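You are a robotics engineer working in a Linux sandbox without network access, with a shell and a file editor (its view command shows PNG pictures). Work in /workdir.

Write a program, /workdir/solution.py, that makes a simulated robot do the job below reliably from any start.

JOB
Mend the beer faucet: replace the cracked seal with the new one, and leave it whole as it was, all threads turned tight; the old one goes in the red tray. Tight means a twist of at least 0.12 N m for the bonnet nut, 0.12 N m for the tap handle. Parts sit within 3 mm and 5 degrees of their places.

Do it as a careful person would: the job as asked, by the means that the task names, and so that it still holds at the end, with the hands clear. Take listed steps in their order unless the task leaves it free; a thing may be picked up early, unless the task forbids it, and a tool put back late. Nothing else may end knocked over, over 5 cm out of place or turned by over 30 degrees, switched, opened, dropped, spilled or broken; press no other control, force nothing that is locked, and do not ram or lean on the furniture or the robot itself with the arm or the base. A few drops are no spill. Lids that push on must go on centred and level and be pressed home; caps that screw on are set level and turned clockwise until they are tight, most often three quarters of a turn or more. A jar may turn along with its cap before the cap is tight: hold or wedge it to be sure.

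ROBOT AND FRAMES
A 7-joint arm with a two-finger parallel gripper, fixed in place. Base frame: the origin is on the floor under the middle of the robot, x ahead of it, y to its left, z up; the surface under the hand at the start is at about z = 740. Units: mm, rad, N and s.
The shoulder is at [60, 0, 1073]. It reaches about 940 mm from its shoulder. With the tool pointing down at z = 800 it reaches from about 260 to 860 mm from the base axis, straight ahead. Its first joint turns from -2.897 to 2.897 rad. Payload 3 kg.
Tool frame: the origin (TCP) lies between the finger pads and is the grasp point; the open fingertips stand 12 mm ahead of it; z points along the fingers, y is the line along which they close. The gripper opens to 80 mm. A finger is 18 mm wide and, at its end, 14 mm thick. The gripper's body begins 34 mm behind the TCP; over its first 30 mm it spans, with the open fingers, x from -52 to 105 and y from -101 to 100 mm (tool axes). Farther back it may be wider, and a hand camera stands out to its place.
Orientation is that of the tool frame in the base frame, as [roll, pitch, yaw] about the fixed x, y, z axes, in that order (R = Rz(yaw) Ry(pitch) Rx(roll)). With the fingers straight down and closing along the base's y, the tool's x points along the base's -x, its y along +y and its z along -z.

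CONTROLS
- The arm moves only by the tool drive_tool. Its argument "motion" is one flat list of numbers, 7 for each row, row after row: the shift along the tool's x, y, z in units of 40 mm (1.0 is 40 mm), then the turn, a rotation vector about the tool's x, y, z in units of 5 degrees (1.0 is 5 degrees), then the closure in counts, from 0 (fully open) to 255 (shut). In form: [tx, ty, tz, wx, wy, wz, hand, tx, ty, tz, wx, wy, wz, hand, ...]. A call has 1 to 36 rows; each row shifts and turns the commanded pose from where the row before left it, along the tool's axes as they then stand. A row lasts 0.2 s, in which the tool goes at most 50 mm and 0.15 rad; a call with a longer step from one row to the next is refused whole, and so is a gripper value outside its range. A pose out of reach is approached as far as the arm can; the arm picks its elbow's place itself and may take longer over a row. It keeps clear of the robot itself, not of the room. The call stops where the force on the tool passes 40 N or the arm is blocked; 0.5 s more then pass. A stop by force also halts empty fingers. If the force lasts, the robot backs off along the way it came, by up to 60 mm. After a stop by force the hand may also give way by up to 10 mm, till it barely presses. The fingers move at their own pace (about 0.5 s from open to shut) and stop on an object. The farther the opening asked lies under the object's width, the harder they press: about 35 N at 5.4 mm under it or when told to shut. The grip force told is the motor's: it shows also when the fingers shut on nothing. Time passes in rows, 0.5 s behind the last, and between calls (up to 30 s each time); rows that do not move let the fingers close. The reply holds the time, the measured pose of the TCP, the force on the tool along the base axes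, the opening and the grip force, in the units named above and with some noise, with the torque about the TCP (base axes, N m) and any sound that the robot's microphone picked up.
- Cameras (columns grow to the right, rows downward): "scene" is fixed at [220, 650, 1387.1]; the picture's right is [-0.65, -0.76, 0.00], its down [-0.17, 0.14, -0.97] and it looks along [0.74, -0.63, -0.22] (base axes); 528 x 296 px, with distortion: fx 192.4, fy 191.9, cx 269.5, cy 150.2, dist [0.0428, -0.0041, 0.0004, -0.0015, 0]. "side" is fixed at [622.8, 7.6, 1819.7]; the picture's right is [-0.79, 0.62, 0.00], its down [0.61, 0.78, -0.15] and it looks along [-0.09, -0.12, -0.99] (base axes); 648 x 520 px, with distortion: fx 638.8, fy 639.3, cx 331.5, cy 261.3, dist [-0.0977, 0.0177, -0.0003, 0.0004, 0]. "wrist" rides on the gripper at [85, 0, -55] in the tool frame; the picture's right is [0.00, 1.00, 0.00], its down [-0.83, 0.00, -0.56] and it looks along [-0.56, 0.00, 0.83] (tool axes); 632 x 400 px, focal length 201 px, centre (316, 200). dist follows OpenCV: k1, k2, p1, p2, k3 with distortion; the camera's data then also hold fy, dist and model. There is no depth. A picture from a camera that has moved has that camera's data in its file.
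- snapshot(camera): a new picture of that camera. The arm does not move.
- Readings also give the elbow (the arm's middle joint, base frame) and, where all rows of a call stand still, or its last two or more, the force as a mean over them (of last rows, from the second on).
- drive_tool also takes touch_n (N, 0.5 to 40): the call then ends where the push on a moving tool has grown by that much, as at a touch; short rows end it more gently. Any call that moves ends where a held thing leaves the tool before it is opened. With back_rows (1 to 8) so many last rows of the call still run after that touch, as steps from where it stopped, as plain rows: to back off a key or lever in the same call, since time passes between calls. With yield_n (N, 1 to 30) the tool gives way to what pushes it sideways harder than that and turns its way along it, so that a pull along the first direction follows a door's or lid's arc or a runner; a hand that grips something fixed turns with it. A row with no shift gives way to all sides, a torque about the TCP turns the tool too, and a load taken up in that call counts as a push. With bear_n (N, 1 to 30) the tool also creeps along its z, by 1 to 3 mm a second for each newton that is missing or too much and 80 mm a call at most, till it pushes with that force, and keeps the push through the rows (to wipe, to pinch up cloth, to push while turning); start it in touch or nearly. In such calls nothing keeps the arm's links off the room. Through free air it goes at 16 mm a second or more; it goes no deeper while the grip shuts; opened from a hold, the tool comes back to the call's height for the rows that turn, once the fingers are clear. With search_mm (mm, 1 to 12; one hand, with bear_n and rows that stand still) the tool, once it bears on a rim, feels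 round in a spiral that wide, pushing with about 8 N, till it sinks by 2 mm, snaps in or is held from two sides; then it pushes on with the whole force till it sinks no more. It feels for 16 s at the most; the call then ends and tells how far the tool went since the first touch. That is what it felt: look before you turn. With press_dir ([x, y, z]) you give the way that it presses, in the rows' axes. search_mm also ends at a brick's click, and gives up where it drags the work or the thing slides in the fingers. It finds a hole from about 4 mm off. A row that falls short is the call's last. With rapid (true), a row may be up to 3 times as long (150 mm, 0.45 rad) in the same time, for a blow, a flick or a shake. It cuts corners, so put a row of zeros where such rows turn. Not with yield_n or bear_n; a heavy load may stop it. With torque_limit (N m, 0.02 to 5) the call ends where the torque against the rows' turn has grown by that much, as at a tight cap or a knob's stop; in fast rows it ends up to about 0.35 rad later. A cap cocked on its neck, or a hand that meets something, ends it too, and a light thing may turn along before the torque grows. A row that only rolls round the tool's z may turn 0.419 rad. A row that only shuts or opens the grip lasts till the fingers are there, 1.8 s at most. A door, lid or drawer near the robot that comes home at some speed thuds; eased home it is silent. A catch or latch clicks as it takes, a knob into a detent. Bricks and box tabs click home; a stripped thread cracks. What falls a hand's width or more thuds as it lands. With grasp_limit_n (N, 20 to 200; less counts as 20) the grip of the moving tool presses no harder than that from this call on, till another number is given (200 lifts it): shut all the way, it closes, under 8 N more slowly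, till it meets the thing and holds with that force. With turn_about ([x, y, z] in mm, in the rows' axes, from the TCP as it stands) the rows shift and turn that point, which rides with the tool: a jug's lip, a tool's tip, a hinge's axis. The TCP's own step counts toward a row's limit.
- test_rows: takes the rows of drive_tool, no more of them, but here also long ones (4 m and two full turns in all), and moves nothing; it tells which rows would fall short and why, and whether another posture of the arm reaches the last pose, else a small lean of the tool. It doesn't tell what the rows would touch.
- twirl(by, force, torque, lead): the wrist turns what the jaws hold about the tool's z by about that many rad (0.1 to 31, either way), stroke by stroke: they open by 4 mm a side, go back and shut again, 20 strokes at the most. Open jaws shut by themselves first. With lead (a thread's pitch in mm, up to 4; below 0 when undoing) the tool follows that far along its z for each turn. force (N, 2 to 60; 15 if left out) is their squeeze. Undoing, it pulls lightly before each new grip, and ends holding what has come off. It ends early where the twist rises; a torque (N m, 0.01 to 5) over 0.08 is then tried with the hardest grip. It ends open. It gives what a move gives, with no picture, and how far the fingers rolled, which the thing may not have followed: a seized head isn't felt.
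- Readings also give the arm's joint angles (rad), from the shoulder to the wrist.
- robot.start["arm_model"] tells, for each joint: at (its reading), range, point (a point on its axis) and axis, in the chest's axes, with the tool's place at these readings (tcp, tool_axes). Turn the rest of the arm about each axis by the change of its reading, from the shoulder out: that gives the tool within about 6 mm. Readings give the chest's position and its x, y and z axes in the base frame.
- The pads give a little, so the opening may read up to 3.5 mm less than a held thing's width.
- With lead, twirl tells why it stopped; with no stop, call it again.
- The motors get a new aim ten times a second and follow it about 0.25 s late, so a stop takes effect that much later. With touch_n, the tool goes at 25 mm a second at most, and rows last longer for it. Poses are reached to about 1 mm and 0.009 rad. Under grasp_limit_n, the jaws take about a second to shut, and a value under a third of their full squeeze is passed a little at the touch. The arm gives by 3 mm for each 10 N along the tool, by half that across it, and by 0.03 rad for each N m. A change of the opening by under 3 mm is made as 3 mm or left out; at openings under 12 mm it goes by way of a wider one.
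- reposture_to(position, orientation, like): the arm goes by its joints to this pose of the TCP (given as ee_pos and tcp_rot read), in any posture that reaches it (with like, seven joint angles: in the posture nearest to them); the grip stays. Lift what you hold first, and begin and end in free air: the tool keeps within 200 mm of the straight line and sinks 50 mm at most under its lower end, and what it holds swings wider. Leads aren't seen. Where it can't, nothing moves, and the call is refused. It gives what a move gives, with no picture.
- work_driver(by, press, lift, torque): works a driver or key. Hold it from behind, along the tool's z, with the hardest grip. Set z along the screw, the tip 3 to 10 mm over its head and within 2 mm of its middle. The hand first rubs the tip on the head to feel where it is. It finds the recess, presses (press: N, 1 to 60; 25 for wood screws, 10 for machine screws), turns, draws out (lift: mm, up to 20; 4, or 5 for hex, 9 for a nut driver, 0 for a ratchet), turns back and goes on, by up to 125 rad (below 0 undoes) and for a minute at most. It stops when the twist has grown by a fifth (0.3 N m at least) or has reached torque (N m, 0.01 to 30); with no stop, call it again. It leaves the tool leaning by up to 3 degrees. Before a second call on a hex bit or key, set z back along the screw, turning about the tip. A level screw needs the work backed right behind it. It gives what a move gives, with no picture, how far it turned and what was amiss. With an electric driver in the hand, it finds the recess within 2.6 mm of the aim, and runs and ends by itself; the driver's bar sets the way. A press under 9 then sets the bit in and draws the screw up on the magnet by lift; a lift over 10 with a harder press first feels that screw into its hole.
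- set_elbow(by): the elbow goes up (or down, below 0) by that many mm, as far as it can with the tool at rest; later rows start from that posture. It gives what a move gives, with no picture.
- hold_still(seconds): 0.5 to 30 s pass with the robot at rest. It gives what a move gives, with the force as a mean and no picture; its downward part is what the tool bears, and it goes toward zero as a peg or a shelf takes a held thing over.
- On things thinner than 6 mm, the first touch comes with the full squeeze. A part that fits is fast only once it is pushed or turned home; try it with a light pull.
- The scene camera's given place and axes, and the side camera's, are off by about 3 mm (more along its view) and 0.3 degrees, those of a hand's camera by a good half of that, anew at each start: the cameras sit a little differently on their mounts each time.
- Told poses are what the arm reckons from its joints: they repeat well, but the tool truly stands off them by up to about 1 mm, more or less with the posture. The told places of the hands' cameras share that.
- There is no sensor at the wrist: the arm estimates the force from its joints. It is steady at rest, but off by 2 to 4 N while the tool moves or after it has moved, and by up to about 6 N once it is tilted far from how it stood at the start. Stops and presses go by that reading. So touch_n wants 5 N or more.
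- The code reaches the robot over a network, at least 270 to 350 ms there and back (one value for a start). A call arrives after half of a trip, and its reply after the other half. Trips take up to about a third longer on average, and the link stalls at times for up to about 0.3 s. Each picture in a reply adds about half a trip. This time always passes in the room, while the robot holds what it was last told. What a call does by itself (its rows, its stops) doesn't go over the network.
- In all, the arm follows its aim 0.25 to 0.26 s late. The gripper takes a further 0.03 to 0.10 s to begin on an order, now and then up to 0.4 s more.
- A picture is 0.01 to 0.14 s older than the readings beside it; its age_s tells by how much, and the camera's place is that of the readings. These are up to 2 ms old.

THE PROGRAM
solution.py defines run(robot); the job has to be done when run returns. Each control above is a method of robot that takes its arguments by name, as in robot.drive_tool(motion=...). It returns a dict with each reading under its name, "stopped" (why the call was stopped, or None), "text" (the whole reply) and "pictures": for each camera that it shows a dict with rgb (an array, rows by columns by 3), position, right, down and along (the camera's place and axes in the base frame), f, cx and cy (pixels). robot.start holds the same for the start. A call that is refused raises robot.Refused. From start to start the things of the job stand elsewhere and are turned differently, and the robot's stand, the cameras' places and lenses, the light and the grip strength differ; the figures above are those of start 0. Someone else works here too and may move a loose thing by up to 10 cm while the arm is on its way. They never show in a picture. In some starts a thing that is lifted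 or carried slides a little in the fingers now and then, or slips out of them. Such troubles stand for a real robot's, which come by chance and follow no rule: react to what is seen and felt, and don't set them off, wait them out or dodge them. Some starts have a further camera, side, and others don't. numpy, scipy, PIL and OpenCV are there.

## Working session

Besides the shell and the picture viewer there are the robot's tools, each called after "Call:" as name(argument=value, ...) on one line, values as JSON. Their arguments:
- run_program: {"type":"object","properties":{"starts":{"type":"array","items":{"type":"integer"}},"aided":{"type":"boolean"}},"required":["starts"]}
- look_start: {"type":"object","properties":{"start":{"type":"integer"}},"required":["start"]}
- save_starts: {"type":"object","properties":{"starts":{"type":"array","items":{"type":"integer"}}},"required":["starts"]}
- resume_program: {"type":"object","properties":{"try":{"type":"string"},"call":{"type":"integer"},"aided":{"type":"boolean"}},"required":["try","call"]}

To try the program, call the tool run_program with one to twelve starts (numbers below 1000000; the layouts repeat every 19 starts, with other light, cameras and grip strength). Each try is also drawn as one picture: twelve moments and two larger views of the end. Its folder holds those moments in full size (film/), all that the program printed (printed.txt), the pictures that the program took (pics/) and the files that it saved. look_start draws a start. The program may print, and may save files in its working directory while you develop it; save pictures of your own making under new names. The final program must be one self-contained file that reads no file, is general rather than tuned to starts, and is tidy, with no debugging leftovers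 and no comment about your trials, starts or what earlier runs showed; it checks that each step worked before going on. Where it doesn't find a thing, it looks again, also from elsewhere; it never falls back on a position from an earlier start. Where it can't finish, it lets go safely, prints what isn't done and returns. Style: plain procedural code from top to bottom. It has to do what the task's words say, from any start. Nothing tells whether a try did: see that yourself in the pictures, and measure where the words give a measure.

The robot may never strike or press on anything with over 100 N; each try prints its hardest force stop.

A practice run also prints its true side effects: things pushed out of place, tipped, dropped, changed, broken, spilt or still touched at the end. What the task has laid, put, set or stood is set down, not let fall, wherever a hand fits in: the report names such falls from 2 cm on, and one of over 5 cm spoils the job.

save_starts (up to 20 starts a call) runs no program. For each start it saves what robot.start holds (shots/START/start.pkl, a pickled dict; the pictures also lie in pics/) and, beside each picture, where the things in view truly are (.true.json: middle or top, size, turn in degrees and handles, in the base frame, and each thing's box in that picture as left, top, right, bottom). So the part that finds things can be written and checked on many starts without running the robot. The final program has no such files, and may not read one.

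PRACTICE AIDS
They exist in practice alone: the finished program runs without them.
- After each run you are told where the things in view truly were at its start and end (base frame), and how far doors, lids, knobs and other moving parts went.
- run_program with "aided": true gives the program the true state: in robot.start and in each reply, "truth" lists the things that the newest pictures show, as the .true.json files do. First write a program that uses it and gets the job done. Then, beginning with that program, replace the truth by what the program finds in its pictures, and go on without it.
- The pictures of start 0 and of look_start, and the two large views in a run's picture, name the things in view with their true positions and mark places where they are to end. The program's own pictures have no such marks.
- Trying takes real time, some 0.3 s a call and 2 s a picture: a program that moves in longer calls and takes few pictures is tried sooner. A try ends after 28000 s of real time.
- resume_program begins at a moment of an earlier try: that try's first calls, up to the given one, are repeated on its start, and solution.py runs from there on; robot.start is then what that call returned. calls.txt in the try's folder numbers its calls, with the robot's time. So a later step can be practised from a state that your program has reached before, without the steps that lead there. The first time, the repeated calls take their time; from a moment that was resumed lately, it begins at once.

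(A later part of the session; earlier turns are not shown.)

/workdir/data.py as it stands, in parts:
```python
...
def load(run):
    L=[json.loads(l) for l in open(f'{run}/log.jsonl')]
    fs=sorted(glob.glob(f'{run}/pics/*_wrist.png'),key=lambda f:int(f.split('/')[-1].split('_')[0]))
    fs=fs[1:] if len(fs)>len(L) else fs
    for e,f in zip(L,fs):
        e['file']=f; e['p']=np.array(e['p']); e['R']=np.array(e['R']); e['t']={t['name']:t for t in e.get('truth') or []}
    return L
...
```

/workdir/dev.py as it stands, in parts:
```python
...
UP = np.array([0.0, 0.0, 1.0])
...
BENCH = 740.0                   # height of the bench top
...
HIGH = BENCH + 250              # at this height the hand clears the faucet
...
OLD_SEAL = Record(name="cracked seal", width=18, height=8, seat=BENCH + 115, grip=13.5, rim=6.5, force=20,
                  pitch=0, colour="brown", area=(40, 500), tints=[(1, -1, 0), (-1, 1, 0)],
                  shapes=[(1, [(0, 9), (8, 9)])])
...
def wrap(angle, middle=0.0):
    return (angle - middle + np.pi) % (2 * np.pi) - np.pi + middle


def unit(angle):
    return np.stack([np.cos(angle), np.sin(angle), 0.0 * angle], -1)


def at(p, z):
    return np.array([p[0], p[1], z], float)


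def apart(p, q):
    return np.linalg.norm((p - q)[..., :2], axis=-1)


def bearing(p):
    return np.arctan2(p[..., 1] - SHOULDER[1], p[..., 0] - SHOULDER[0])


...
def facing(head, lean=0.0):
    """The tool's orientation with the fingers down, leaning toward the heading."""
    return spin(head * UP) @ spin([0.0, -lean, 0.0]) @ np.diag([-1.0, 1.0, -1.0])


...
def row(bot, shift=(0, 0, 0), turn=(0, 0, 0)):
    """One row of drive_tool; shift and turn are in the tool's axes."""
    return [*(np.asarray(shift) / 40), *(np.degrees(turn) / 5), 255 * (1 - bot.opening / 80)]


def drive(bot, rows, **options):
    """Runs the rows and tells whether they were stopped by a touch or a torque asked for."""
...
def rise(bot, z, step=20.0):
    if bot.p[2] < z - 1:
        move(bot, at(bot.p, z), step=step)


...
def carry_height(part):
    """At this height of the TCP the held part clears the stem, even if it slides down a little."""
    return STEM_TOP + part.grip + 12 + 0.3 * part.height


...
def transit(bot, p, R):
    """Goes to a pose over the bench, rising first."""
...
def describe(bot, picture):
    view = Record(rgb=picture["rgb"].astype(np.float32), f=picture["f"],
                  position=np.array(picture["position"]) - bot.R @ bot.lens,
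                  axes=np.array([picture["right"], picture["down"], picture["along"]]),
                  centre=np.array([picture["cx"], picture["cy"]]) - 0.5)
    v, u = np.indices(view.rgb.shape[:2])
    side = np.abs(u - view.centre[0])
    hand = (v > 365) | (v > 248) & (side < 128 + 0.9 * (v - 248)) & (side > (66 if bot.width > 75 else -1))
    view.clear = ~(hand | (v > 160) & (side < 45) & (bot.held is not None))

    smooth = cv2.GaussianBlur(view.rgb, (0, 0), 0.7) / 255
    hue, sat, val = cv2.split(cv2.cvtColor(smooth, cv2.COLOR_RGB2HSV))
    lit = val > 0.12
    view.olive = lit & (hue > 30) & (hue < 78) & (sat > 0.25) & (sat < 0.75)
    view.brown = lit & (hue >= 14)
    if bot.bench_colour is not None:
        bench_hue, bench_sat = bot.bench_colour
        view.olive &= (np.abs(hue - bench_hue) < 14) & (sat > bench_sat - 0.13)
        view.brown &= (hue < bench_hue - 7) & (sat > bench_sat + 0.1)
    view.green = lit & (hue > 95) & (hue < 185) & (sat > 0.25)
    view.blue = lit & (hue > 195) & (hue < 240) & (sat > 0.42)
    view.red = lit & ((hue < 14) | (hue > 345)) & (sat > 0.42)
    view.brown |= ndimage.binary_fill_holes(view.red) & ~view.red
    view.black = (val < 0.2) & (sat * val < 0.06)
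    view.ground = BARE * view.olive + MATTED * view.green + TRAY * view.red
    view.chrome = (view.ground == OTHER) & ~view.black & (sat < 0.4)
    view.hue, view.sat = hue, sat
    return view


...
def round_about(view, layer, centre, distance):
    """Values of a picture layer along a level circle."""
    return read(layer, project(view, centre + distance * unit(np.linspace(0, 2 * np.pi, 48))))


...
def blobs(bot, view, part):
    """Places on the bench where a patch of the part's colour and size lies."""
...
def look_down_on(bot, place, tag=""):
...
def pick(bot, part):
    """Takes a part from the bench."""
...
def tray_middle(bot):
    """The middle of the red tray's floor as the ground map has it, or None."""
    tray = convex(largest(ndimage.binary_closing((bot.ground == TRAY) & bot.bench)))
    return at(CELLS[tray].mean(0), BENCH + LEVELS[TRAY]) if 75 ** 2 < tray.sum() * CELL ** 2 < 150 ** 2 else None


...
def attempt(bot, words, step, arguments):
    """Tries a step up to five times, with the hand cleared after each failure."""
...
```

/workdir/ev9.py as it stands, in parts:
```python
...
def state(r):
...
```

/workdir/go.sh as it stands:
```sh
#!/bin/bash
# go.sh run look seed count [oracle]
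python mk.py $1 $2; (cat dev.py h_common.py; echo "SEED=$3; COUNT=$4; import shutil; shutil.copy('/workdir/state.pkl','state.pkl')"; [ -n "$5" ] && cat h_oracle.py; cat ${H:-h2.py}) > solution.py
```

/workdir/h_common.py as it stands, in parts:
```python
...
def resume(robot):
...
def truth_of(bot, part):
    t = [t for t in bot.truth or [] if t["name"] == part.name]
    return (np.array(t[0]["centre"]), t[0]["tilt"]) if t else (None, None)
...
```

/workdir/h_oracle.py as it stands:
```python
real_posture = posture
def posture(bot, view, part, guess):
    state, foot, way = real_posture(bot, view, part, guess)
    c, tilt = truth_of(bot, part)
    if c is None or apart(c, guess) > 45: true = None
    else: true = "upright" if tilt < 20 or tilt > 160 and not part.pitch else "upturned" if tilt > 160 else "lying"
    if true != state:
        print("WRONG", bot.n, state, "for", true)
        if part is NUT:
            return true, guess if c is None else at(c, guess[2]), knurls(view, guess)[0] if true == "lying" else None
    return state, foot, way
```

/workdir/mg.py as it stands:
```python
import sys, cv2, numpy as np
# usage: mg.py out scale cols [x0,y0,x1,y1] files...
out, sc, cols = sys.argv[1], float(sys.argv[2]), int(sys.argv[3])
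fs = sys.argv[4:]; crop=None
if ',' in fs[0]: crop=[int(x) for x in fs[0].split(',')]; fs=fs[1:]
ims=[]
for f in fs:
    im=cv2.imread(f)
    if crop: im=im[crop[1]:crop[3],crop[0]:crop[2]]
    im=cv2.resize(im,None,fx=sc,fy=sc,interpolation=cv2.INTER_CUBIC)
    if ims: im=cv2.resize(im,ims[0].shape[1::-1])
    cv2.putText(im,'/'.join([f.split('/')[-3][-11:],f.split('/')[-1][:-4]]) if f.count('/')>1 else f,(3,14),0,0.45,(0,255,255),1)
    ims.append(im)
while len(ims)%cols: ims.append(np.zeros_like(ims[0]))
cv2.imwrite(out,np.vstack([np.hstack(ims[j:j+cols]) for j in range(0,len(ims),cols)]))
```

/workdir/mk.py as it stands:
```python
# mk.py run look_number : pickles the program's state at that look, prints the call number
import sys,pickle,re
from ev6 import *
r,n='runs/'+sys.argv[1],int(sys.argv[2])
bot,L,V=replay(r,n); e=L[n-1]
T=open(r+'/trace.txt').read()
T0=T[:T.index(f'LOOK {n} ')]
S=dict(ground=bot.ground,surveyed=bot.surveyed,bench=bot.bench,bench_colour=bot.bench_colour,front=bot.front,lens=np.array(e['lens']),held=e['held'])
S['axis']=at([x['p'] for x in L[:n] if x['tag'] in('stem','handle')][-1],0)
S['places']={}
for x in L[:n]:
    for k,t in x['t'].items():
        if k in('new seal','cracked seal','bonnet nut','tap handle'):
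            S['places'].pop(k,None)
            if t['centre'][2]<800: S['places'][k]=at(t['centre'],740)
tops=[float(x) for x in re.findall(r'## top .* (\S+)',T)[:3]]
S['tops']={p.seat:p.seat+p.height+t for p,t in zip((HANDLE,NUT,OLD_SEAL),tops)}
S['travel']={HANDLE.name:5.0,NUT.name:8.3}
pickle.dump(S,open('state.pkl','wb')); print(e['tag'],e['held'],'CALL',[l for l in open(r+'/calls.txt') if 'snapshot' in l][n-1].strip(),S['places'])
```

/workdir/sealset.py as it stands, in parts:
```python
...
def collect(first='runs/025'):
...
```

Call:
run_program(starts=[512,513,514,515,516,517,518,519,520,521,522,523], aided=true)

```text
start 512: the program ran to its end; ended at 851 s after 517 calls; force stops 0; side effects: none; picture: runs/057_start512/film.png
truly, at the start (base frame, mm): new seal middle [408.0, 621.0, 750.0], turned -99.0 degrees; bonnet nut middle [505.0, 360.0, 857.0], turned -90.0 degrees; tap handle middle [505.0, 360.0, 923.0], turned -90.0 degrees; faucet scrap top [465.0, 135.0, 744.0], turned -90.0 degrees
truly, at the end (base frame, mm): new seal middle [506.0, 361.0, 859.0], turned -159.0 degrees; bonnet nut middle [506.0, 361.0, 858.0], turned 131.0 degrees; tap handle middle [506.0, 361.0, 924.0], turned 159.0 degrees; cracked seal middle [468.0, 135.0, 748.0], turned -48.0 degrees; faucet scrap top [465.0, 135.0, 744.0], turned -90.0 degrees; beer faucet middle [505.0, 336.0, 819.0], turned -90.0 degrees; faucet leaflet middle [692.0, 373.0, 873.0], turned -90.0 degrees; bar mat middle [463.0, 578.0, 743.0], turned -80.0 degrees; red tray middle [465.0, 135.0, 752.0], turned -90.0 degrees; table football ball middle [570.0, 70.0, 761.0], turned 176.0 degrees; odds dish middle [570.0, 70.0, 749.0], turned -94.0 degrees
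The faucet is mended.

start 513: the program ran to its end; ended at 855 s after 521 calls; force stops 0; side effects: none; picture: runs/057_start513/film.png
truly, at the start (base frame, mm): new seal middle [702.0, 25.0, 750.0], turned 121.0 degrees; bonnet nut middle [647.0, -138.0, 857.0], turned -135.0 degrees; tap handle middle [647.0, -138.0, 923.0], turned -135.0 degrees; faucet scrap top [460.0, -269.0, 744.0], turned -135.0 degrees
truly, at the end (base frame, mm): new seal middle [648.0, -139.0, 859.0], turned 60.0 degrees; bonnet nut middle [648.0, -138.0, 857.0], turned 41.0 degrees; tap handle middle [648.0, -138.0, 924.0], turned 107.0 degrees; cracked seal middle [463.0, -273.0, 748.0], turned -93.0 degrees; faucet scrap top [460.0, -269.0, 744.0], turned -135.0 degrees; beer faucet middle [630.0, -156.0, 819.0], turned -135.0 degrees; faucet leaflet middle [810.0, -251.0, 873.0], turned -134.0 degrees; red tray middle [460.0, -269.0, 752.0], turned -135.0 degrees; table football ball middle [536.0, -371.0, 761.0], turned 125.0 degrees; bar mat middle [774.0, 69.0, 743.0], turned -140.0 degrees; odds dish middle [536.0, -371.0, 749.0], turned -145.0 degrees
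STOP 566.1 stopped in row 10: it sank and bears again, or is held from two sides; the commanded pose is now the measured one
The faucet is mended.

start 514: the program ran to its end; ended at 911 s after 532 calls; force stops 0; side effects: none; picture: runs/057_start514/film.png
truly, at the start (base frame, mm): new seal middle [129.0, 460.0, 744.0], turned 71.0 degrees; bonnet nut middle [209.0, 576.0, 857.0], turned -45.0 degrees; tap handle middle [209.0, 576.0, 923.0], turned -45.0 degrees; faucet scrap top [339.0, 389.0, 744.0], turned -45.0 degrees; red tray middle [339.0, 389.0, 752.0], turned -45.0 degrees; table football ball middle [417.0, 453.0, 761.0], turned -134.0 degrees; beer faucet middle [226.0, 559.0, 819.0], turned -45.0 degrees; odds dish middle [417.0, 453.0, 749.0], turned -44.0 degrees
truly, at the end (base frame, mm): new seal middle [208.0, 577.0, 859.0], turned 44.0 degrees; bonnet nut middle [208.0, 577.0, 858.0], turned 171.0 degrees; tap handle middle [208.0, 577.0, 924.0], turned -159.0 degrees; cracked seal middle [343.0, 396.0, 748.0], turned -7.0 degrees; faucet scrap top [339.0, 389.0, 744.0], turned -45.0 degrees; beer faucet middle [226.0, 560.0, 819.0], turned -45.0 degrees; faucet leaflet middle [363.0, 731.0, 873.0], turned -45.0 degrees; bar mat middle [46.0, 697.0, 743.0], turned -45.0 degrees; table football ball middle [417.0, 453.0, 761.0], turned -134.0 degrees; red tray middle [339.0, 389.0, 752.0], turned -45.0 degrees; odds dish middle [417.0, 453.0, 749.0], turned -44.0 degrees
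STOP 503.9 stopped in row 10: it sank and bears again, or is held from two sides; the commanded pose is now the measured one
The faucet is mended.

start 515: the program ran to its end; ended at 855 s after 509 calls; force stops 0; side effects: none; picture: runs/057_start515/film.png
truly, at the start (base frame, mm): new seal middle [164.0, 462.0, 744.0], turned -121.0 degrees; bonnet nut middle [244.0, 612.0, 857.0], turned -45.0 degrees; tap handle middle [244.0, 612.0, 923.0], turned -45.0 degrees; faucet scrap top [375.0, 424.0, 744.0], turned -45.0 degrees
truly, at the end (base frame, mm): new seal middle [245.0, 614.0, 859.0], turned -155.0 degrees; bonnet nut middle [244.0, 613.0, 858.0], turned 173.0 degrees; tap handle middle [244.0, 613.0, 924.0], turned -179.0 degrees; cracked seal middle [378.0, 428.0, 748.0], turned -5.0 degrees; faucet scrap top [375.0, 424.0, 744.0], turned -45.0 degrees; beer faucet middle [262.0, 596.0, 819.0], turned -45.0 degrees; faucet leaflet middle [364.0, 762.0, 873.0], turned -43.0 degrees; bar mat middle [81.0, 732.0, 743.0], turned -45.0 degrees; red tray middle [375.0, 424.0, 752.0], turned -45.0 degrees; table football ball middle [477.0, 373.0, 761.0], turned -142.0 degrees
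The faucet is mended.

start 516: the program ran to its end; ended at 878 s after 526 calls; force stops 0; side effects: none; picture: runs/057_start516/film.png
truly, at the start (base frame, mm): new seal middle [48.0, 604.0, 744.0], turned -143.0 degrees; bonnet nut middle [173.0, 612.0, 857.0], turned -45.0 degrees; tap handle middle [173.0, 612.0, 923.0], turned -45.0 degrees; faucet scrap top [304.0, 424.0, 744.0], turned -45.0 degrees; table football ball middle [467.0, 447.0, 761.0], turned -133.0 degrees; red tray middle [304.0, 424.0, 752.0], turned -45.0 degrees; odds dish middle [467.0, 447.0, 749.0], turned -43.0 degrees
truly, at the end (base frame, mm): new seal middle [172.0, 613.0, 859.0], turned 113.0 degrees; bonnet nut middle [173.0, 613.0, 858.0], turned 165.0 degrees; tap handle middle [173.0, 613.0, 924.0], turned -178.0 degrees; cracked seal middle [307.0, 429.0, 748.0], turned -7.0 degrees; faucet scrap top [304.0, 424.0, 744.0], turned -45.0 degrees; beer faucet middle [190.0, 595.0, 819.0], turned -46.0 degrees; faucet leaflet middle [301.0, 790.0, 873.0], turned -45.0 degrees; bar mat middle [11.0, 732.0, 743.0], turned -45.0 degrees; red tray middle [304.0, 424.0, 752.0], turned -45.0 degrees; table football ball middle [467.0, 447.0, 761.0], turned -133.0 degrees
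STOP 792.0 stopped in row 9: it sank and bears again, or is held from two sides; the commanded pose is now the measured one
The faucet is mended.

start 517: the program ran to its end; ended at 1081 s after 587 calls; force stops 0; side effects: none; picture: runs/057_start517/film.png
truly, at the start (base frame, mm): new seal middle [163.0, 579.0, 744.0], turned 172.0 degrees; bonnet nut middle [279.0, 647.0, 857.0], turned -45.0 degrees; tap handle middle [279.0, 647.0, 923.0], turned -45.0 degrees; faucet scrap top [410.0, 460.0, 744.0], turned -45.0 degrees
truly, at the end (base frame, mm): new seal middle [279.0, 648.0, 859.0], turned 136.0 degrees; bonnet nut middle [279.0, 648.0, 858.0], turned 166.0 degrees; tap handle middle [279.0, 648.0, 924.0], turned -169.0 degrees; cracked seal middle [414.0, 466.0, 748.0], turned 19.0 degrees; faucet scrap top [410.0, 460.0, 744.0], turned -45.0 degrees; beer faucet middle [297.0, 630.0, 819.0], turned -45.0 degrees; faucet leaflet middle [420.0, 785.0, 873.0], turned -42.0 degrees; bar mat middle [117.0, 767.0, 743.0], turned -45.0 degrees; red tray middle [410.0, 460.0, 752.0], turned -45.0 degrees; table football ball middle [546.0, 440.0, 761.0], turned -116.0 degrees
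STOP 800.8 stopped in row 6: the held thing left the tool; the commanded pose is now the measured one
Trying to screw the tap handle tight: the tap handle slipped out of the fingers.
The tap handle has fallen over; standing it up.
The tap handle has fallen over; standing it up.
The faucet is mended.

start 518: the program ran to its end; ended at 887 s after 516 calls; force stops 0; side effects: none; picture: runs/057_start518/film.png
truly, at the start (base frame, mm): new seal middle [437.0, 536.0, 750.0], turned 169.0 degrees; bonnet nut middle [555.0, 310.0, 857.0], turned -90.0 degrees; tap handle middle [555.0, 310.0, 923.0], turned -90.0 degrees; faucet scrap top [515.0, 85.0, 744.0], turned -90.0 degrees; beer faucet middle [555.0, 285.0, 819.0], turned -90.0 degrees; red tray middle [515.0, 85.0, 752.0], turned -90.0 degrees
truly, at the end (base frame, mm): new seal middle [556.0, 311.0, 859.0], turned 115.0 degrees; bonnet nut middle [556.0, 311.0, 858.0], turned 70.0 degrees; tap handle middle [556.0, 311.0, 924.0], turned 165.0 degrees; cracked seal middle [517.0, 87.0, 748.0], turned -44.0 degrees; faucet scrap top [515.0, 85.0, 744.0], turned -90.0 degrees; beer faucet middle [556.0, 286.0, 819.0], turned -90.0 degrees; faucet leaflet middle [762.0, 370.0, 873.0], turned -91.0 degrees; red tray middle [515.0, 85.0, 752.0], turned -90.0 degrees; bar mat middle [458.0, 517.0, 743.0], turned -79.0 degrees; table football ball middle [714.0, 74.0, 761.0], turned -154.0 degrees; odds dish middle [714.0, 74.0, 749.0], turned -64.0 degrees
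STOP 488.6 stopped in row 10: it sank and bears again, or is held from two sides; the commanded pose is now the measured one
The faucet is mended.

start 519: the program ran to its end; ended at 901 s after 513 calls; force stops 0; side effects: none; picture: runs/057_start519/film.png
truly, at the start (base frame, mm): new seal middle [113.0, 636.0, 744.0], turned -68.0 degrees; bonnet nut middle [315.0, 682.0, 857.0], turned -45.0 degrees; tap handle middle [315.0, 682.0, 923.0], turned -45.0 degrees; faucet scrap top [445.0, 495.0, 744.0], turned -45.0 degrees
truly, at the end (base frame, mm): new seal middle [315.0, 684.0, 859.0], turned -108.0 degrees; bonnet nut middle [314.0, 684.0, 858.0], turned -147.0 degrees; tap handle middle [314.0, 684.0, 924.0], turned -176.0 degrees; cracked seal middle [447.0, 501.0, 748.0], turned 2.0 degrees; faucet scrap top [445.0, 495.0, 744.0], turned -45.0 degrees; beer faucet middle [332.0, 666.0, 819.0], turned -46.0 degrees; faucet leaflet middle [464.0, 835.0, 873.0], turned -45.0 degrees; bar mat middle [152.0, 803.0, 743.0], turned -45.0 degrees; red tray middle [445.0, 495.0, 752.0], turned -45.0 degrees; table football ball middle [586.0, 508.0, 761.0], turned -109.0 degrees; odds dish middle [586.0, 508.0, 749.0], turned -19.0 degrees
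STOP 594.9 stopped in row 10: it sank and bears again, or is held from two sides; the commanded pose is now the measured one
The faucet is mended.

start 520: the program ran to its end; ended at 887 s after 520 calls; force stops 0; side effects: none; picture: runs/057_start520/film.png
truly, at the start (base frame, mm): new seal middle [132.0, 800.0, 750.0], turned -111.0 degrees; bonnet nut middle [244.0, 682.0, 857.0], turned -45.0 degrees; tap handle middle [244.0, 682.0, 923.0], turned -45.0 degrees; faucet scrap top [375.0, 495.0, 744.0], turned -45.0 degrees
truly, at the end (base frame, mm): new seal middle [244.0, 683.0, 859.0], turned -122.0 degrees; bonnet nut middle [244.0, 683.0, 858.0], turned -166.0 degrees; tap handle middle [244.0, 683.0, 924.0], turned 176.0 degrees; cracked seal middle [374.0, 501.0, 748.0], turned -32.0 degrees; faucet scrap top [375.0, 495.0, 744.0], turned -45.0 degrees; beer faucet middle [262.0, 665.0, 819.0], turned -45.0 degrees; faucet leaflet middle [372.0, 838.0, 873.0], turned -42.0 degrees; bar mat middle [50.0, 789.0, 743.0], turned -31.0 degrees; red tray middle [375.0, 495.0, 752.0], turned -45.0 degrees; table football ball middle [541.0, 613.0, 761.0], turned -143.0 degrees; odds dish middle [541.0, 613.0, 749.0], turned -53.0 degrees
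STOP 493.4 stopped in row 10: it sank and bears again, or is held from two sides; the commanded pose is now the measured one
The faucet is mended.

start 521: the program ran to its end; ended at 864 s after 513 calls; force stops 0; side effects: none; picture: runs/057_start521/film.png
truly, at the start (base frame, mm): new seal middle [390.0, 279.0, 744.0], turned 152.0 degrees; bonnet nut middle [505.0, 260.0, 857.0], turned -90.0 degrees; tap handle middle [505.0, 260.0, 923.0], turned -90.0 degrees; faucet scrap top [465.0, 35.0, 744.0], turned -90.0 degrees
truly, at the end (base frame, mm): new seal middle [507.0, 260.0, 859.0], turned 135.0 degrees; bonnet nut middle [507.0, 260.0, 857.0], turned -153.0 degrees; tap handle middle [507.0, 260.0, 924.0], turned -168.0 degrees; cracked seal middle [467.0, 37.0, 748.0], turned -85.0 degrees; faucet scrap top [465.0, 35.0, 744.0], turned -90.0 degrees; beer faucet middle [506.0, 235.0, 819.0], turned -90.0 degrees; faucet leaflet middle [700.0, 326.0, 873.0], turned -90.0 degrees; bar mat middle [475.0, 460.0, 743.0], turned -90.0 degrees; red tray middle [465.0, 35.0, 752.0], turned -90.0 degrees; table football ball middle [580.0, -35.0, 761.0], turned 168.0 degrees; odds dish middle [580.0, -35.0, 749.0], turned -102.0 degrees
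The faucet is mended.

start 522: the program ran to its end; ended at 896 s after 511 calls; force stops 0; side effects: none; picture: runs/057_start522/film.png
truly, at the start (base frame, mm): new seal middle [187.0, 685.0, 750.0], turned -144.0 degrees; bonnet nut middle [350.0, 647.0, 857.0], turned -45.0 degrees; tap handle middle [350.0, 647.0, 923.0], turned -45.0 degrees; faucet scrap top [481.0, 460.0, 744.0], turned -45.0 degrees
truly, at the end (base frame, mm): new seal middle [350.0, 648.0, 859.0], turned -143.0 degrees; bonnet nut middle [350.0, 648.0, 858.0], turned -151.0 degrees; tap handle middle [350.0, 648.0, 924.0], turned -174.0 degrees; cracked seal middle [484.0, 466.0, 748.0], turned -83.0 degrees; faucet scrap top [481.0, 460.0, 744.0], turned -45.0 degrees; beer faucet middle [367.0, 630.0, 819.0], turned -45.0 degrees; faucet leaflet middle [499.0, 790.0, 873.0], turned -45.0 degrees; red tray middle [481.0, 460.0, 752.0], turned -45.0 degrees; bar mat middle [144.0, 753.0, 743.0], turned -17.0 degrees; table football ball middle [637.0, 461.0, 761.0], turned -140.0 degrees
The faucet is mended.

start 523: the program ran to its end; ended at 838 s after 501 calls; force stops 0; side effects: none; picture: runs/057_start523/film.png
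truly, at the start (base frame, mm): new seal middle [-9.0, 809.0, 750.0], turned -24.0 degrees; bonnet nut middle [173.0, 682.0, 857.0], turned -45.0 degrees; tap handle middle [173.0, 682.0, 923.0], turned -45.0 degrees; faucet scrap top [304.0, 495.0, 744.0], turned -45.0 degrees
truly, at the end (base frame, mm): new seal middle [173.0, 684.0, 859.0], turned -41.0 degrees; bonnet nut middle [173.0, 684.0, 857.0], turned 171.0 degrees; tap handle middle [173.0, 684.0, 924.0], turned 170.0 degrees; cracked seal middle [306.0, 501.0, 748.0], turned 7.0 degrees; faucet scrap top [304.0, 495.0, 744.0], turned -45.0 degrees; beer faucet middle [191.0, 666.0, 819.0], turned -45.0 degrees; faucet leaflet middle [281.0, 839.0, 873.0], turned -44.0 degrees; red tray middle [304.0, 495.0, 752.0], turned -45.0 degrees; bar mat middle [-30.0, 797.0, 743.0], turned -61.0 degrees; table football ball middle [459.0, 560.0, 761.0], turned -119.0 degrees; odds dish middle [459.0, 560.0, 749.0], turned -29.0 degrees
The faucet is mended.
```

```bash
cd /workdir && cat runs/05[67]_*/trace.txt | grep -o -E "(heard|sound)[a-z_ ]*=.*" | sort | uniq -c | sort -rn | head; awk '/LOOK 3[0-9] over stem/,/tight bonnet/' runs/057_start520/trace.txt | tail -16 | cut -c1-200; grep -B9 "## tight tap" runs/057_start520/trace.txt | cut -c1-200
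```

```text
      1 heard=thud
    t860.2 p[243.2, 685.1, 937.7] r[-3.135, -0.002, -1.077] F[1.6, 3.9, 0.9] Tz-0.04 w24.0 q7 -0.564 stopped in row 9: the torque grew by the amount asked; the commanded pose is now the measured one
  stroke 0.23 True
    t861.4 p[243.5, 684.0, 937.8] r[3.14, 0.002, -1.077] F[1.1, 1.3, 0.0] Tz-0.07 w40.0 q7 -0.569 
    t863.7 p[244.5, 683.4, 938.6] r[3.138, 0.0, 1.559] F[0.0, 0.7, -0.8] Tz-0.02 w40.0 q7 -3.03 
    t864.7 p[243.8, 683.2, 938.0] r[3.14, 0.0, 1.557] F[-0.3, 0.6, -0.5] Tz-0.04 w40.0 q7 -3.028 
    t866.0 p[244.2, 683.3, 937.5] r[-3.138, 0.0, 1.557] F[1.6, 1.1, -0.3] Tz-0.08 w23.8 q7 -3.032 
    t867.0 p[244.2, 683.5, 937.6] r[-3.138, 0.0, 1.555] F[2.0, 1.0, 1.3] Tz-0.09 w23.8 q7 -3.03 
    t868.3 p[244.3, 683.6, 937.2] r[-3.138, 0.0, 1.245] F[2.2, 1.5, 0.0] Tz0.16 w24.3 q7 -2.738 stopped in row 3: the torque grew by the amount asked; the commanded pose is now the measured one
  stroke 0.15 True
## tight tap handle 0.15
```

View /workdir/runs/057_start517/film.png

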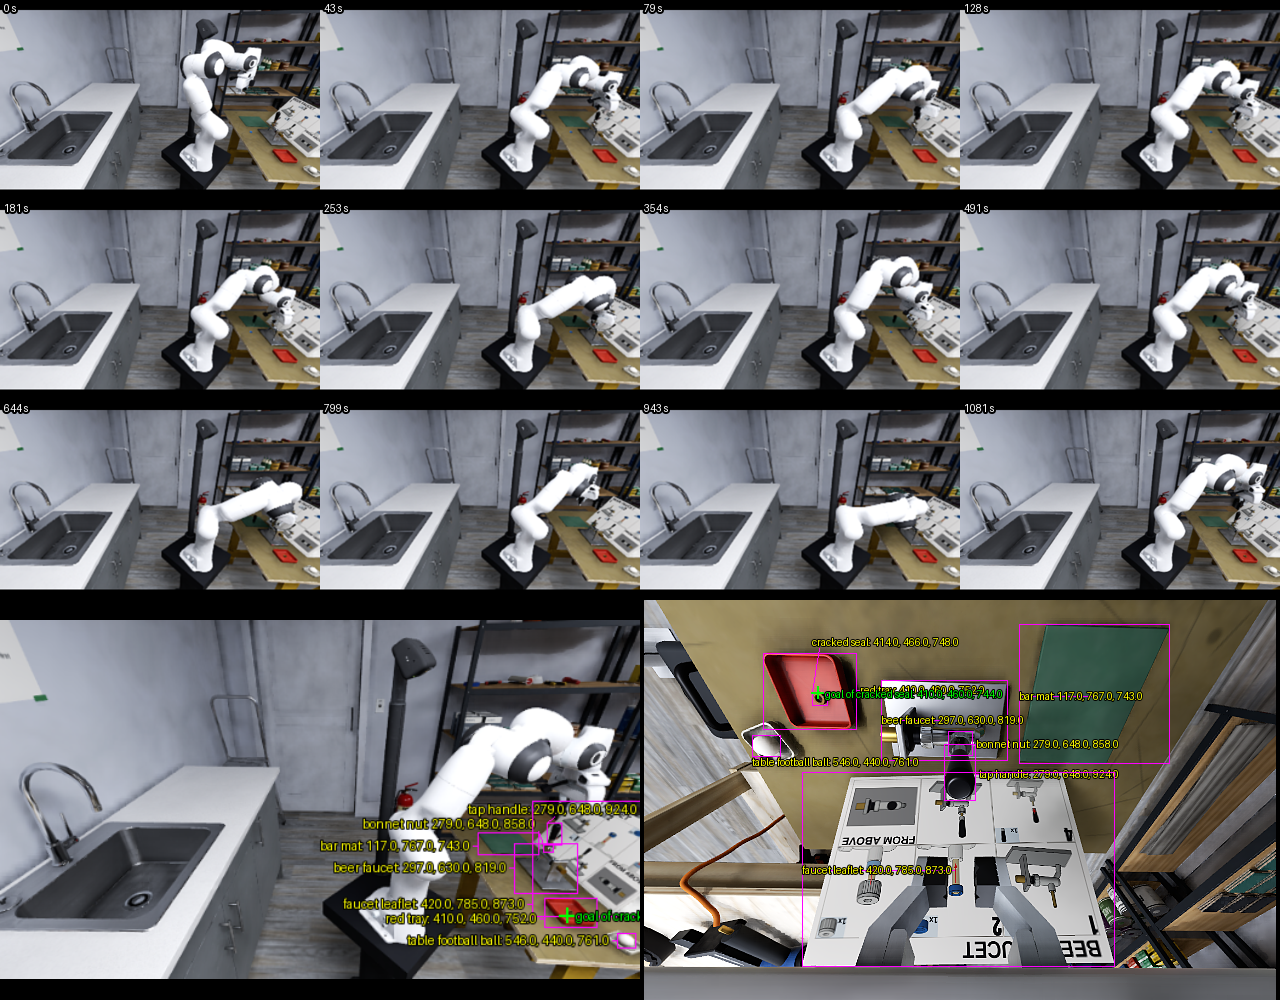

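```bash
cd /workdir && ./go.sh 057_start512 17 21 6; rm -f trace.txt
```

```text
spot bonnet nut CALL 215 329.3 s snapshot {'new seal': array([408., 621., 740.]), 'tap handle': array([411., 384., 740.])}
```

Call:
resume_program(try="057_start512", call=215, aided=true)

```text
start 512: the program ran to its end; ended at 1197 s after 380 calls; force stops 0; side effects: faucet bonnet is still touched; picture: runs/058_start512/film.png
truly, at the start (base frame, mm): new seal middle [408.0, 621.0, 750.0], turned -99.0 degrees; bonnet nut middle [505.0, 360.0, 857.0], turned -90.0 degrees; tap handle middle [505.0, 360.0, 923.0], turned -90.0 degrees; faucet scrap top [465.0, 135.0, 744.0], turned -90.0 degrees
truly, at the end (base frame, mm): new seal middle [408.0, 621.0, 750.0], turned -99.0 degrees; bonnet nut middle [451.0, 539.0, 781.0], turned 81.0 degrees; tap handle middle [411.0, 384.0, 781.0], turned 151.0 degrees; faucet scrap top [465.0, 135.0, 744.0], turned -90.0 degrees; bar mat middle [463.0, 578.0, 743.0], turned -80.0 degrees; beer faucet middle [505.0, 335.0, 819.0], turned -90.0 degrees; faucet leaflet middle [692.0, 373.0, 873.0], turned -90.0 degrees; red tray middle [465.0, 135.0, 752.0], turned -90.0 degrees
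DROP from [-10. 137. 902.]
  lies at [ -4. 147. 756.] 0
  in hand [-1.   0.2 -0.3] 0 lean 0.0
DROP from [ -7. 127. 897.]
  lies at [  0.  97. 750.] 180
The bonnet nut has fallen over; standing it up.
The bonnet nut has fallen over; standing it up.
The bonnet nut has fallen over; standing it up.
  in hand [-1.4  0.2 -0.7] 0 lean 0.0
DROP from [  9. 166. 871.]
  lies at [  7. 170. 756.] 0
  in hand [-1.   0.8 -0.7] 0 lean 0.0
DROP from [-22. 126. 937.]
  lies at [  3.  95. 754.] 90
The bonnet nut has fallen over; standing it up.
The bonnet nut has fallen over; standing it up.
The bonnet nut has fallen over; standing it up.
The bonnet nut has fallen over; standing it up.
The bonnet nut has fallen over; standing it up.
  in hand [-1.4 -0.7  0.4] 0 lean 0.0
DROP from [  3. 100. 936.]
  lies at [  1.  97. 750.] 0
  in hand [ 0.1 -0.   0.5] 0 lean 0.24
DROP from [ -5. 143. 867.]
  lies at [-54.  90. 754.] 90
The bonnet nut has fallen over; standing it up.
STOP 1051.3 stopped in row 14: the held thing left the tool; the commanded pose is now the measured one
The bonnet nut has fallen over; standing it up.
The bonnet nut has fallen over; standing it up.
  in hand [-0.2 -0.3  0.1] 0 lean 0.0
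```

```bash
cd /workdir && grep "LOOK" runs/057_start515/trace.txt | sed -n 19,30p | cut -c1-150; ./go.sh 057_start515 21 22 7; rm -f trace.txt
```

```text
  LOOK 19 stem new seal [164.0, 462.0, 744.0] 0; bonnet nut [178.0, 553.0, 750.0] 0; tap handle [136.0, 717.0, 787.0] 0; cracked seal [244.0, 612.0, 8
  LOOK 20 stem new seal [164.0, 462.0, 744.0] 0; bonnet nut [178.0, 553.0, 750.0] 0; tap handle [136.0, 717.0, 787.0] 0; cracked seal [244.0, 612.0, 8
  LOOK 21 tray new seal [164.0, 462.0, 744.0] 0; bonnet nut [178.0, 553.0, 750.0] 0; tap handle [136.0, 717.0, 787.0] 0; cracked seal [402.0, 446.0, 9
  LOOK 22 in tray new seal [164.0, 462.0, 744.0] 0; bonnet nut [178.0, 553.0, 750.0] 0; tap handle [136.0, 717.0, 787.0] 0; cracked seal [378.0, 428.0
  LOOK 23 stem new seal [164.0, 462.0, 744.0] 0; bonnet nut [178.0, 553.0, 750.0] 0; tap handle [136.0, 717.0, 787.0] 0; cracked seal [378.0, 428.0, 7
  LOOK 24 stem new seal [164.0, 462.0, 744.0] 0; bonnet nut [178.0, 553.0, 750.0] 0; tap handle [136.0, 717.0, 787.0] 0;
  LOOK 25 stem new seal [164.0, 462.0, 744.0] 0; bonnet nut [178.0, 553.0, 750.0] 0; tap handle [136.0, 717.0, 787.0] 0; cracked seal [378.0, 428.0, 7
  LOOK 26 high new seal [164.0, 462.0, 744.0] 0; bonnet nut [178.0, 553.0, 750.0] 0; tap handle [136.0, 717.0, 787.0] 0; cracked seal [378.0, 428.0, 7
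  LOOK 27 hover new seal [164.0, 462.0, 744.0] 0; bonnet nut [178.0, 553.0, 750.0] 0; tap handle [136.0, 717.0, 787.0] 0; cracked seal [378.0, 428.0, 
  LOOK 28 stem new seal [245.0, 612.0, 859.0] 0; bonnet nut [178.0, 553.0, 750.0] 0; tap handle [136.0, 717.0, 787.0] 0; cracked seal [378.0, 428.0, 7
  LOOK 29 stem new seal [245.0, 612.0, 859.0] 0; bonnet nut [178.0, 553.0, 750.0] 0; tap handle [136.0, 717.0, 787.0] 0;
  LOOK 30 stem new seal [245.0, 612.0, 859.0] 0; bonnet nut [178.0, 553.0, 750.0] 0; tap handle [136.0, 717.0, 787.0] 0; cracked seal [378.0, 428.0, 7
tray cracked seal CALL 233 382.9 s snapshot {'new seal': array([164., 462., 740.]), 'bonnet nut': array([178., 553., 740.]), 'tap handle': array([136., 717., 740.])}
```

```bash
cd /workdir && cat > h6.py <<'E'
def run(robot):
    bot = resume(robot); part = bot.held; rng = np.random.default_rng(SEED)
    F = unit(bot.front); Lf = unit(bot.front + np.pi / 2)
    fr = lambda b: np.round([(b - bot.axis) @ F, (b - bot.axis) @ Lf, b[2]])
    tray = tray_middle(bot)
    for k in range(COUNT):
        rise(bot, carry_height(part))
        s = rng.uniform(0.05, 1.0)
        p = at(bot.axis + s * (tray - bot.axis), carry_height(part))
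        transit(bot, p, facing(bearing(p) + rng.uniform(-0.3, 0.3)))
        bot.held, bot.in_hand, bot.opening = None, None, 50
        d = (tray - bot.axis) * [1, 1, 0]; d = d / np.linalg.norm(d)
        drive(bot, [row(bot, bot.R.T @ (12 * d), rng.normal(0, 0.02, 3))] * 4)
        bot.places[part.name] = at(bot.p, BENCH)
        rise(bot, HIGH)
        look_down_on(bot, bot.axis - 100 * F - 80 * Lf, "check")
        c, tilt = truth_of(bot, part)
        print("DROP", fr(p), "lies at", c is not None and fr(c), tilt, "tray", fr(tray))
        if not attempt(bot, "lay", lay_in_tray, (part,)):
            print("GAVE UP"); return
        c, tilt = truth_of(bot, part)
        print("  from tray middle", np.round(c - tray), tilt)
        if not attempt(bot, "pick", lambda bot, part: pick(bot, part), (part,)):
            print("GAVE UP pick"); return
E
H=h6.py ./go.sh 057_start515 21 22 8; rm -f trace.txt
```

```text
tray cracked seal CALL 233 382.9 s snapshot {'new seal': array([164., 462., 740.]), 'bonnet nut': array([178., 553., 740.]), 'tap handle': array([136., 717., 740.])}
```

Call:
resume_program(try="057_start515", call=233, aided=true)

```text
start 515: the program ran to its end; ended at 683 s after 132 calls; force stops 0; side effects: faucet old seal on the floor; faucet old seal was dropped, not set down; picture: runs/059_start515/film.png
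truly, at the start (base frame, mm): new seal middle [164.0, 462.0, 744.0], turned -121.0 degrees; bonnet nut middle [244.0, 612.0, 857.0], turned -45.0 degrees; tap handle middle [244.0, 612.0, 923.0], turned -45.0 degrees; faucet scrap top [375.0, 424.0, 744.0], turned -45.0 degrees
truly, at the end (base frame, mm): new seal middle [164.0, 462.0, 744.0], turned -121.0 degrees; bonnet nut middle [178.0, 553.0, 750.0], turned 168.0 degrees; tap handle middle [136.0, 717.0, 787.0], turned -153.0 degrees; faucet scrap top [345.0, 428.0, 744.0], turned -47.0 degrees; table football ball middle [477.0, 373.0, 761.0], turned -142.0 degrees; odds dish middle [477.0, 373.0, 749.0], turned -52.0 degrees; red tray middle [345.0, 428.0, 752.0], turned -47.0 degrees; beer faucet middle [262.0, 594.0, 819.0], turned -45.0 degrees; faucet leaflet middle [364.0, 762.0, 873.0], turned -43.0 degrees
DROP [-14. -89. 926.] lies at False None tray [ -35. -223.  744.]
The cracked seal has fallen over; standing it up.
Trying to lay: the fingers missed the cracked seal.
no match at hover cracked seal
Trying to lay: the cracked seal was not found.
Trying to lay: the cracked seal was not found.
no match at hover cracked seal
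Trying to lay: the cracked seal was not found.
no match at hover cracked seal
Trying to lay: the cracked seal was not found.
GAVE UP
```

```bash
cd /workdir && grep -v -E '^    t|fit ' runs/059_start515/trace.txt | sed 's/new seal[^;]*; bonnet nut[^;]*; tap handle[^;]*;//' | cut -c1-170 | head -30; awk '/posture lying/,/TROUBLE/' runs/059_start515/trace.txt | head -14 | cut -c1-200; ls runs/059_start515/pics | head -8; cat show.py | head -30
```

```text
  LOOK 1 check 
  LOOK 2 high 
  blob cracked seal [436.22 422.43 744.8 ] 117.75 1.0
  LOOK 3 high 
  LOOK 4 high 
  blob cracked seal [443.42 382.59 744.8 ] 161.99 0.62
  blob cracked seal [437.78 422.91 744.8 ] 102.53 1.0
  LOOK 5 high 
  blob cracked seal [435.41 420.6  744.8 ] 99.89 1.0
  heading -1.2 0.12 5 -86.38
  LOOK 6 hover 
  posture lying [443.65 422.24 740.  ] 1.36
  swing -337.04 0.53 -0.77
  heading -1.17 0.0 0 -84.25
## TROUBLE the fingers missed the cracked seal
  LOOK 7 high 
  LOOK 8 high 
  blob cracked seal [441.48 379.53 744.8 ] 82.46 0.86
  blob cracked seal [407.91 424.15 744.8 ] 156.93 1.0
  LOOK 9 high 
  LOOK 10 high 
  LOOK 11 high 
  blob cracked seal [406.38 424.39 744.8 ] 143.88 1.0
  LOOK 12 high 
  blob cracked seal [404.79 421.89 744.8 ] 101.41 1.0
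  heading 0.3 0.0 0 8.34
  LOOK 13 hover 
  posture None [402.04 434.43 744.  ] 5.31
## no match at hover cracked seal
  LOOK 14 high 
  posture lying [443.65 422.24 740.  ] 1.36
    t423.4 p[412.3, 428.9, 992.6] r[3.138, 0.12, 2.786] F[-1.5, -1.3, 0.1] Tz-0.11 w40.0 q7 1.386 
  swing -337.04 0.53 -0.77
  heading -1.17 0.0 0 -84.25
    t425.8 p[443.5, 421.9, 992.7] r[3.141, 0.002, 2.799] F[0.0, 1.1, -0.3] Tz-0.04 w35.1 q7 1.206 
    t435.6 p[444.1, 422.4, 768.4] r[3.141, 0.002, 2.799] F[-0.2, 0.4, 0.1] Tz-0.08 w35.1 q7 1.293 
    t438.0 p[444.0, 421.8, 753.8] r[3.141, 0.002, 2.799] F[-0.1, 0.6, 1.2] Tz0.04 w35.1 q7 1.297 
    t440.4 p[443.9, 421.8, 753.3] r[3.141, 0.002, 2.799] F[0.0, 1.0, 0.7] Tz0.08 w0.0 q7 1.297 
## TROUBLE the fingers missed the cracked seal
272_wrist.json
272_wrist.png
278_wrist.json
278_wrist.png
280_wrist.json
280_wrist.png
282_wrist.json
282_wrist.png
import sys, data, subprocess
# show.py out scale cols crop run:n run:n ...
fs=[]
for a in sys.argv[5:]:
    r,n=a.split(':'); L=data.load('runs/'+r)
    fs+=[e['file'] for e in L if str(e['n']) in n.split(',') or e['tag'] in n.split(',')]
subprocess.run(['python3','mg.py',*sys.argv[1:5],*fs])
```

```bash
cd /workdir && python3 show.py v/a.png 1 2 0,0,632,400 059_start515:1,5,6,8
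```

```text
(no output)
```

View /workdir/v/a.png

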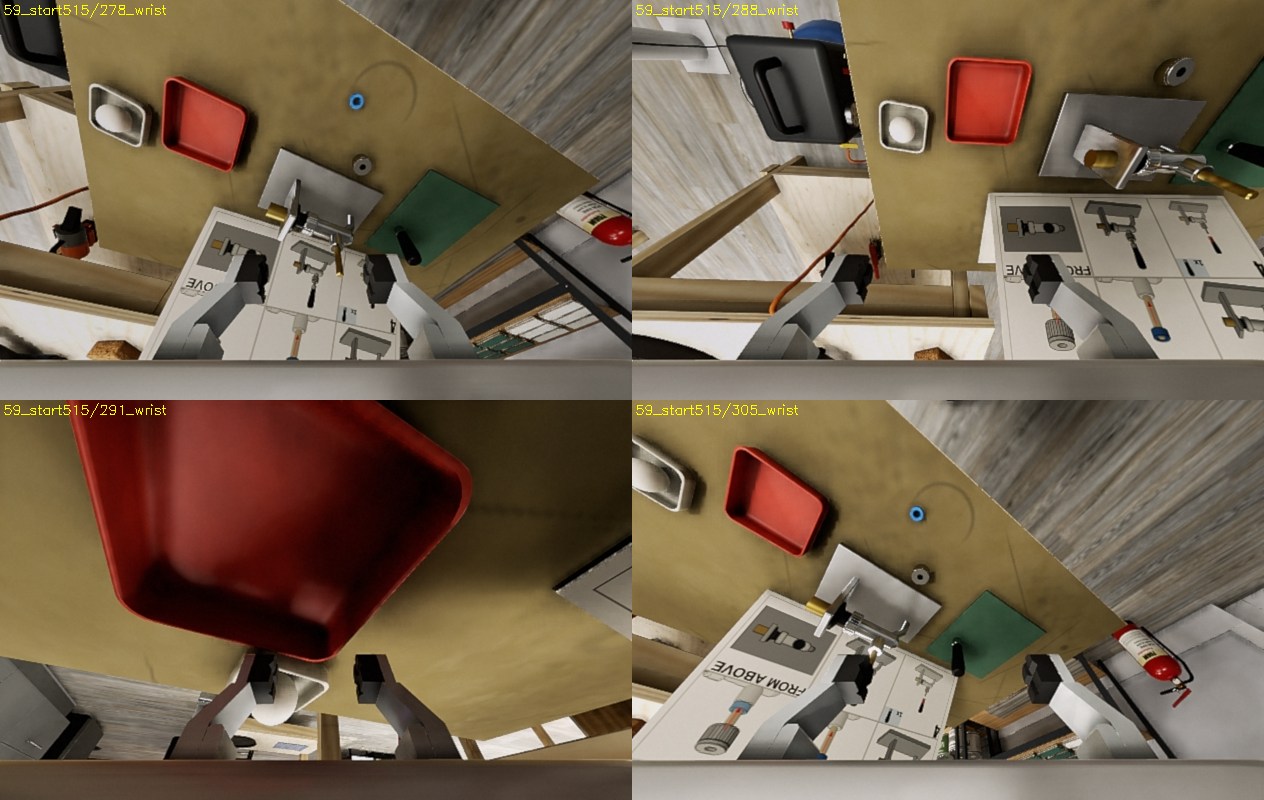

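```bash
cd /workdir && awk '/LOOK 6 hover/,/posture/' runs/059_start515/trace.txt | grep fit | awk '{print $NF}' | sort -rn | head -3; cat > ev20.py <<'E'
# colour of the old seal in the tray vs. false patches
import glob,os,numpy as np,data,dev
from dev import *
dev.log=lambda *a:None
def view(e): return describe(Record(R=e['R'],lens=np.array(e['lens']),width=e['w'],held=None,bench_colour=(41,0.47)),data.pic(e))
def st(v,p,r):
    val=v.rgb.max(2)/255
    return [round(float(np.median(round_about(v,l,p,r))),2) for l in (wrap(np.radians(v.hue))*57.3,v.sat,val)]+[round(float(round_about(v,l,p,r).mean()),2) for l in (v.brown,v.red)]
for r in sorted(glob.glob('runs/05[67]*'))[:14]:
    for e in data.load(r):
        if e['tag']=='in tray': print(r[5:],st(view(e),np.array(e['t']['cracked seal']['centre'])+4*UP,7))
L=data.load('runs/059_start515')
print(st(view(L[5]),np.array([443.65,422.24,749]),4.5), st(view(L[4]),np.array([435.4,420.6,744.8]),3))
from sealset import collect
for r,n,P,tilt,v,g,c in collect('runs/035'):
    if 20<tilt<160 and P is OLD_SEAL: print(r,n,st(v,c,4.5))
E
python3 ev20.py
```

```text
0.51
0.51
0.5
056_start500 [26.23, 0.74, 0.61, 1.0, 0.0]
056_start501 [28.98, 0.68, 0.53, 1.0, 0.0]
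056_start502 [29.56, 0.59, 0.62, 1.0, 0.0]
056_start503 [25.47, 0.7, 0.64, 0.98, 0.02]
056_start504 [33.16, 0.63, 0.66, 1.0, 0.0]
056_start505 [35.17, 0.55, 0.65, 1.0, 0.0]
056_start506 [33.19, 0.61, 0.65, 1.0, 0.0]
056_start507 [36.78, 0.57, 0.69, 1.0, 0.0]
056_start508 [31.54, 0.65, 0.71, 1.0, 0.0]
056_start509 [31.5, 0.64, 0.66, 1.0, 0.0]
056_start510 [33.71, 0.62, 0.58, 1.0, 0.0]
056_start511 [32.95, 0.63, 0.57, 1.0, 0.0]
057_start512 [33.88, 0.56, 0.77, 1.0, 0.0]
057_start513 [38.06, 0.53, 0.62, 1.0, 0.0]
[-0.04, 0.96, 0.05, 0.82, 0.18] [5.96, 0.83, 0.28, 0.33, 0.67]
036_start228 4 [26.59, 0.86, 0.12, 0.52, 0.0]
036_start228 15 [25.83, 0.88, 0.11, 0.35, 0.0]
036_start228 25 [29.26, 0.85, 0.15, 0.65, 0.0]
036_start228 35 [27.48, 0.87, 0.12, 0.46, 0.0]
037_start228 3 [25.2, 0.86, 0.1, 0.38, 0.0]
037_start228 25 [28.9, 0.86, 0.12, 0.52, 0.0]
037_start228 29 [25.56, 0.89, 0.1, 0.4, 0.0]
038_start228 3 [26.3, 0.86, 0.11, 0.4, 0.0]
038_start228 5 [30.91, 0.78, 0.23, 0.88, 0.0]
038_start228 7 [30.86, 0.8, 0.22, 0.78, 0.0]
038_start228 9 [30.05, 0.77, 0.19, 0.68, 0.0]
```

```bash
cd /workdir && sed -n 1,30p ev9.py; cat > ev21.py <<'E'
from ev9 import *
hit=miss=false=0
for r in sorted(glob.glob('runs/05[67]*'))[::2]:
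    bot,L,V=state(r)
    for e in L:
        if e['tag'] in('high','tray','spot') and 'file' in e:
            v=V(e); B=blobs(bot,v,OLD_SEAL); t=e['t'].get('cracked seal'); c=np.array(t['centre']) if t else np.zeros(3)
            ok=[p for p in B if apart(p,c)<12]; false+=len(B)-len(ok)
            if t and c[2]<760 and apart(c,v.position)<200: hit+=bool(ok); miss+=not ok
print(hit,miss,false)
E
python3 ev21.py; sed -i 's/view.brown |= ndimage.binary_fill_holes(view.red) & ~view.red/view.brown |= ndimage.binary_fill_holes(view.red) \& (hue >= 14) \& (hue < 78)/' dev.py; python3 ev21.py; python3 ev20.py | sed -n 15p; rm -f trace.txt
```

```text
# recall and false leads of blobs() on stored high views
from ev6 import *
import pickle
PARTS={p.name:p for p in (HANDLE,NUT,OLD_SEAL,NEW_SEAL)}
def state(r):
    L=data.load(r)
    if any(e['tag']=='survey' for e in L):
        bot,L,V=replay(r,4); bot.front=find_front(bot); return bot,L,V
    S=pickle.load(open(r+'/state.pkl','rb')); bot=Record(bumps=[],**S)
    def V(e):
        bot.R,bot.lens,bot.width,bot.held=e['R'],np.array(e['lens']),e['w'],e['held']
        return describe(bot,data.pic(e))
    return bot,L,V
if __name__=='__main__':
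  tot={}
  for r in sorted(sum([glob.glob(a) for a in sys.argv[1:]],[])):
    bot,L,V=state(r); T={}; cnt=0; seen=set()
    for e in L:
        T.update(e['t'])
        if e['tag']!='high' or e['held']: continue
        key=tuple(np.round(e['p']/30))+tuple(tuple(T[n]['centre']) for n in PARTS if n in T)
        if key in seen: continue
        seen.add(key); v=V(e); update_ground(bot,v)
        bot.places={n:at(T[n]['centre'],740) for n in PARTS if n in T and 700<T[n]['centre'][2]<800}
        for n,place in list(bot.places.items()):
            B=blobs(bot,v,PARTS[n]); near=apart(place,e['p'])<120
            d=[apart(b,place) for b in B]; hit=min(d,default=999)<(45 if n=='tap handle' else 15)
            F=[b for b,x in zip(B,d) if x>45]
            t=tot.setdefault(n,[0,0,0,0]); t[0]+=near; t[1]+=near and hit; t[2]+=1; t[3]+=len(F)
            fr=lambda b:np.round([(b-bot.axis)@unit(bot.front),(b-bot.axis)@unit(bot.front+np.pi/2)]).astype(int)
9 0 41
9 0 3
[-0.04, 0.96, 0.05, 0.0, 0.18] [5.96, 0.83, 0.28, 0.0, 0.67]
```

```bash
cd /workdir && sed -i 's/s = rng.uniform(0.05, 1.0)/s = rng.uniform(0.55, 1.05)/' h6.py && H=h6.py ./go.sh 057_start515 21 23 8; rm -f trace.txt
```

```text
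tray cracked seal CALL 233 382.9 s snapshot {'new seal': array([164., 462., 740.]), 'bonnet nut': array([178., 553., 740.]), 'tap handle': array([136., 717., 740.])}
```

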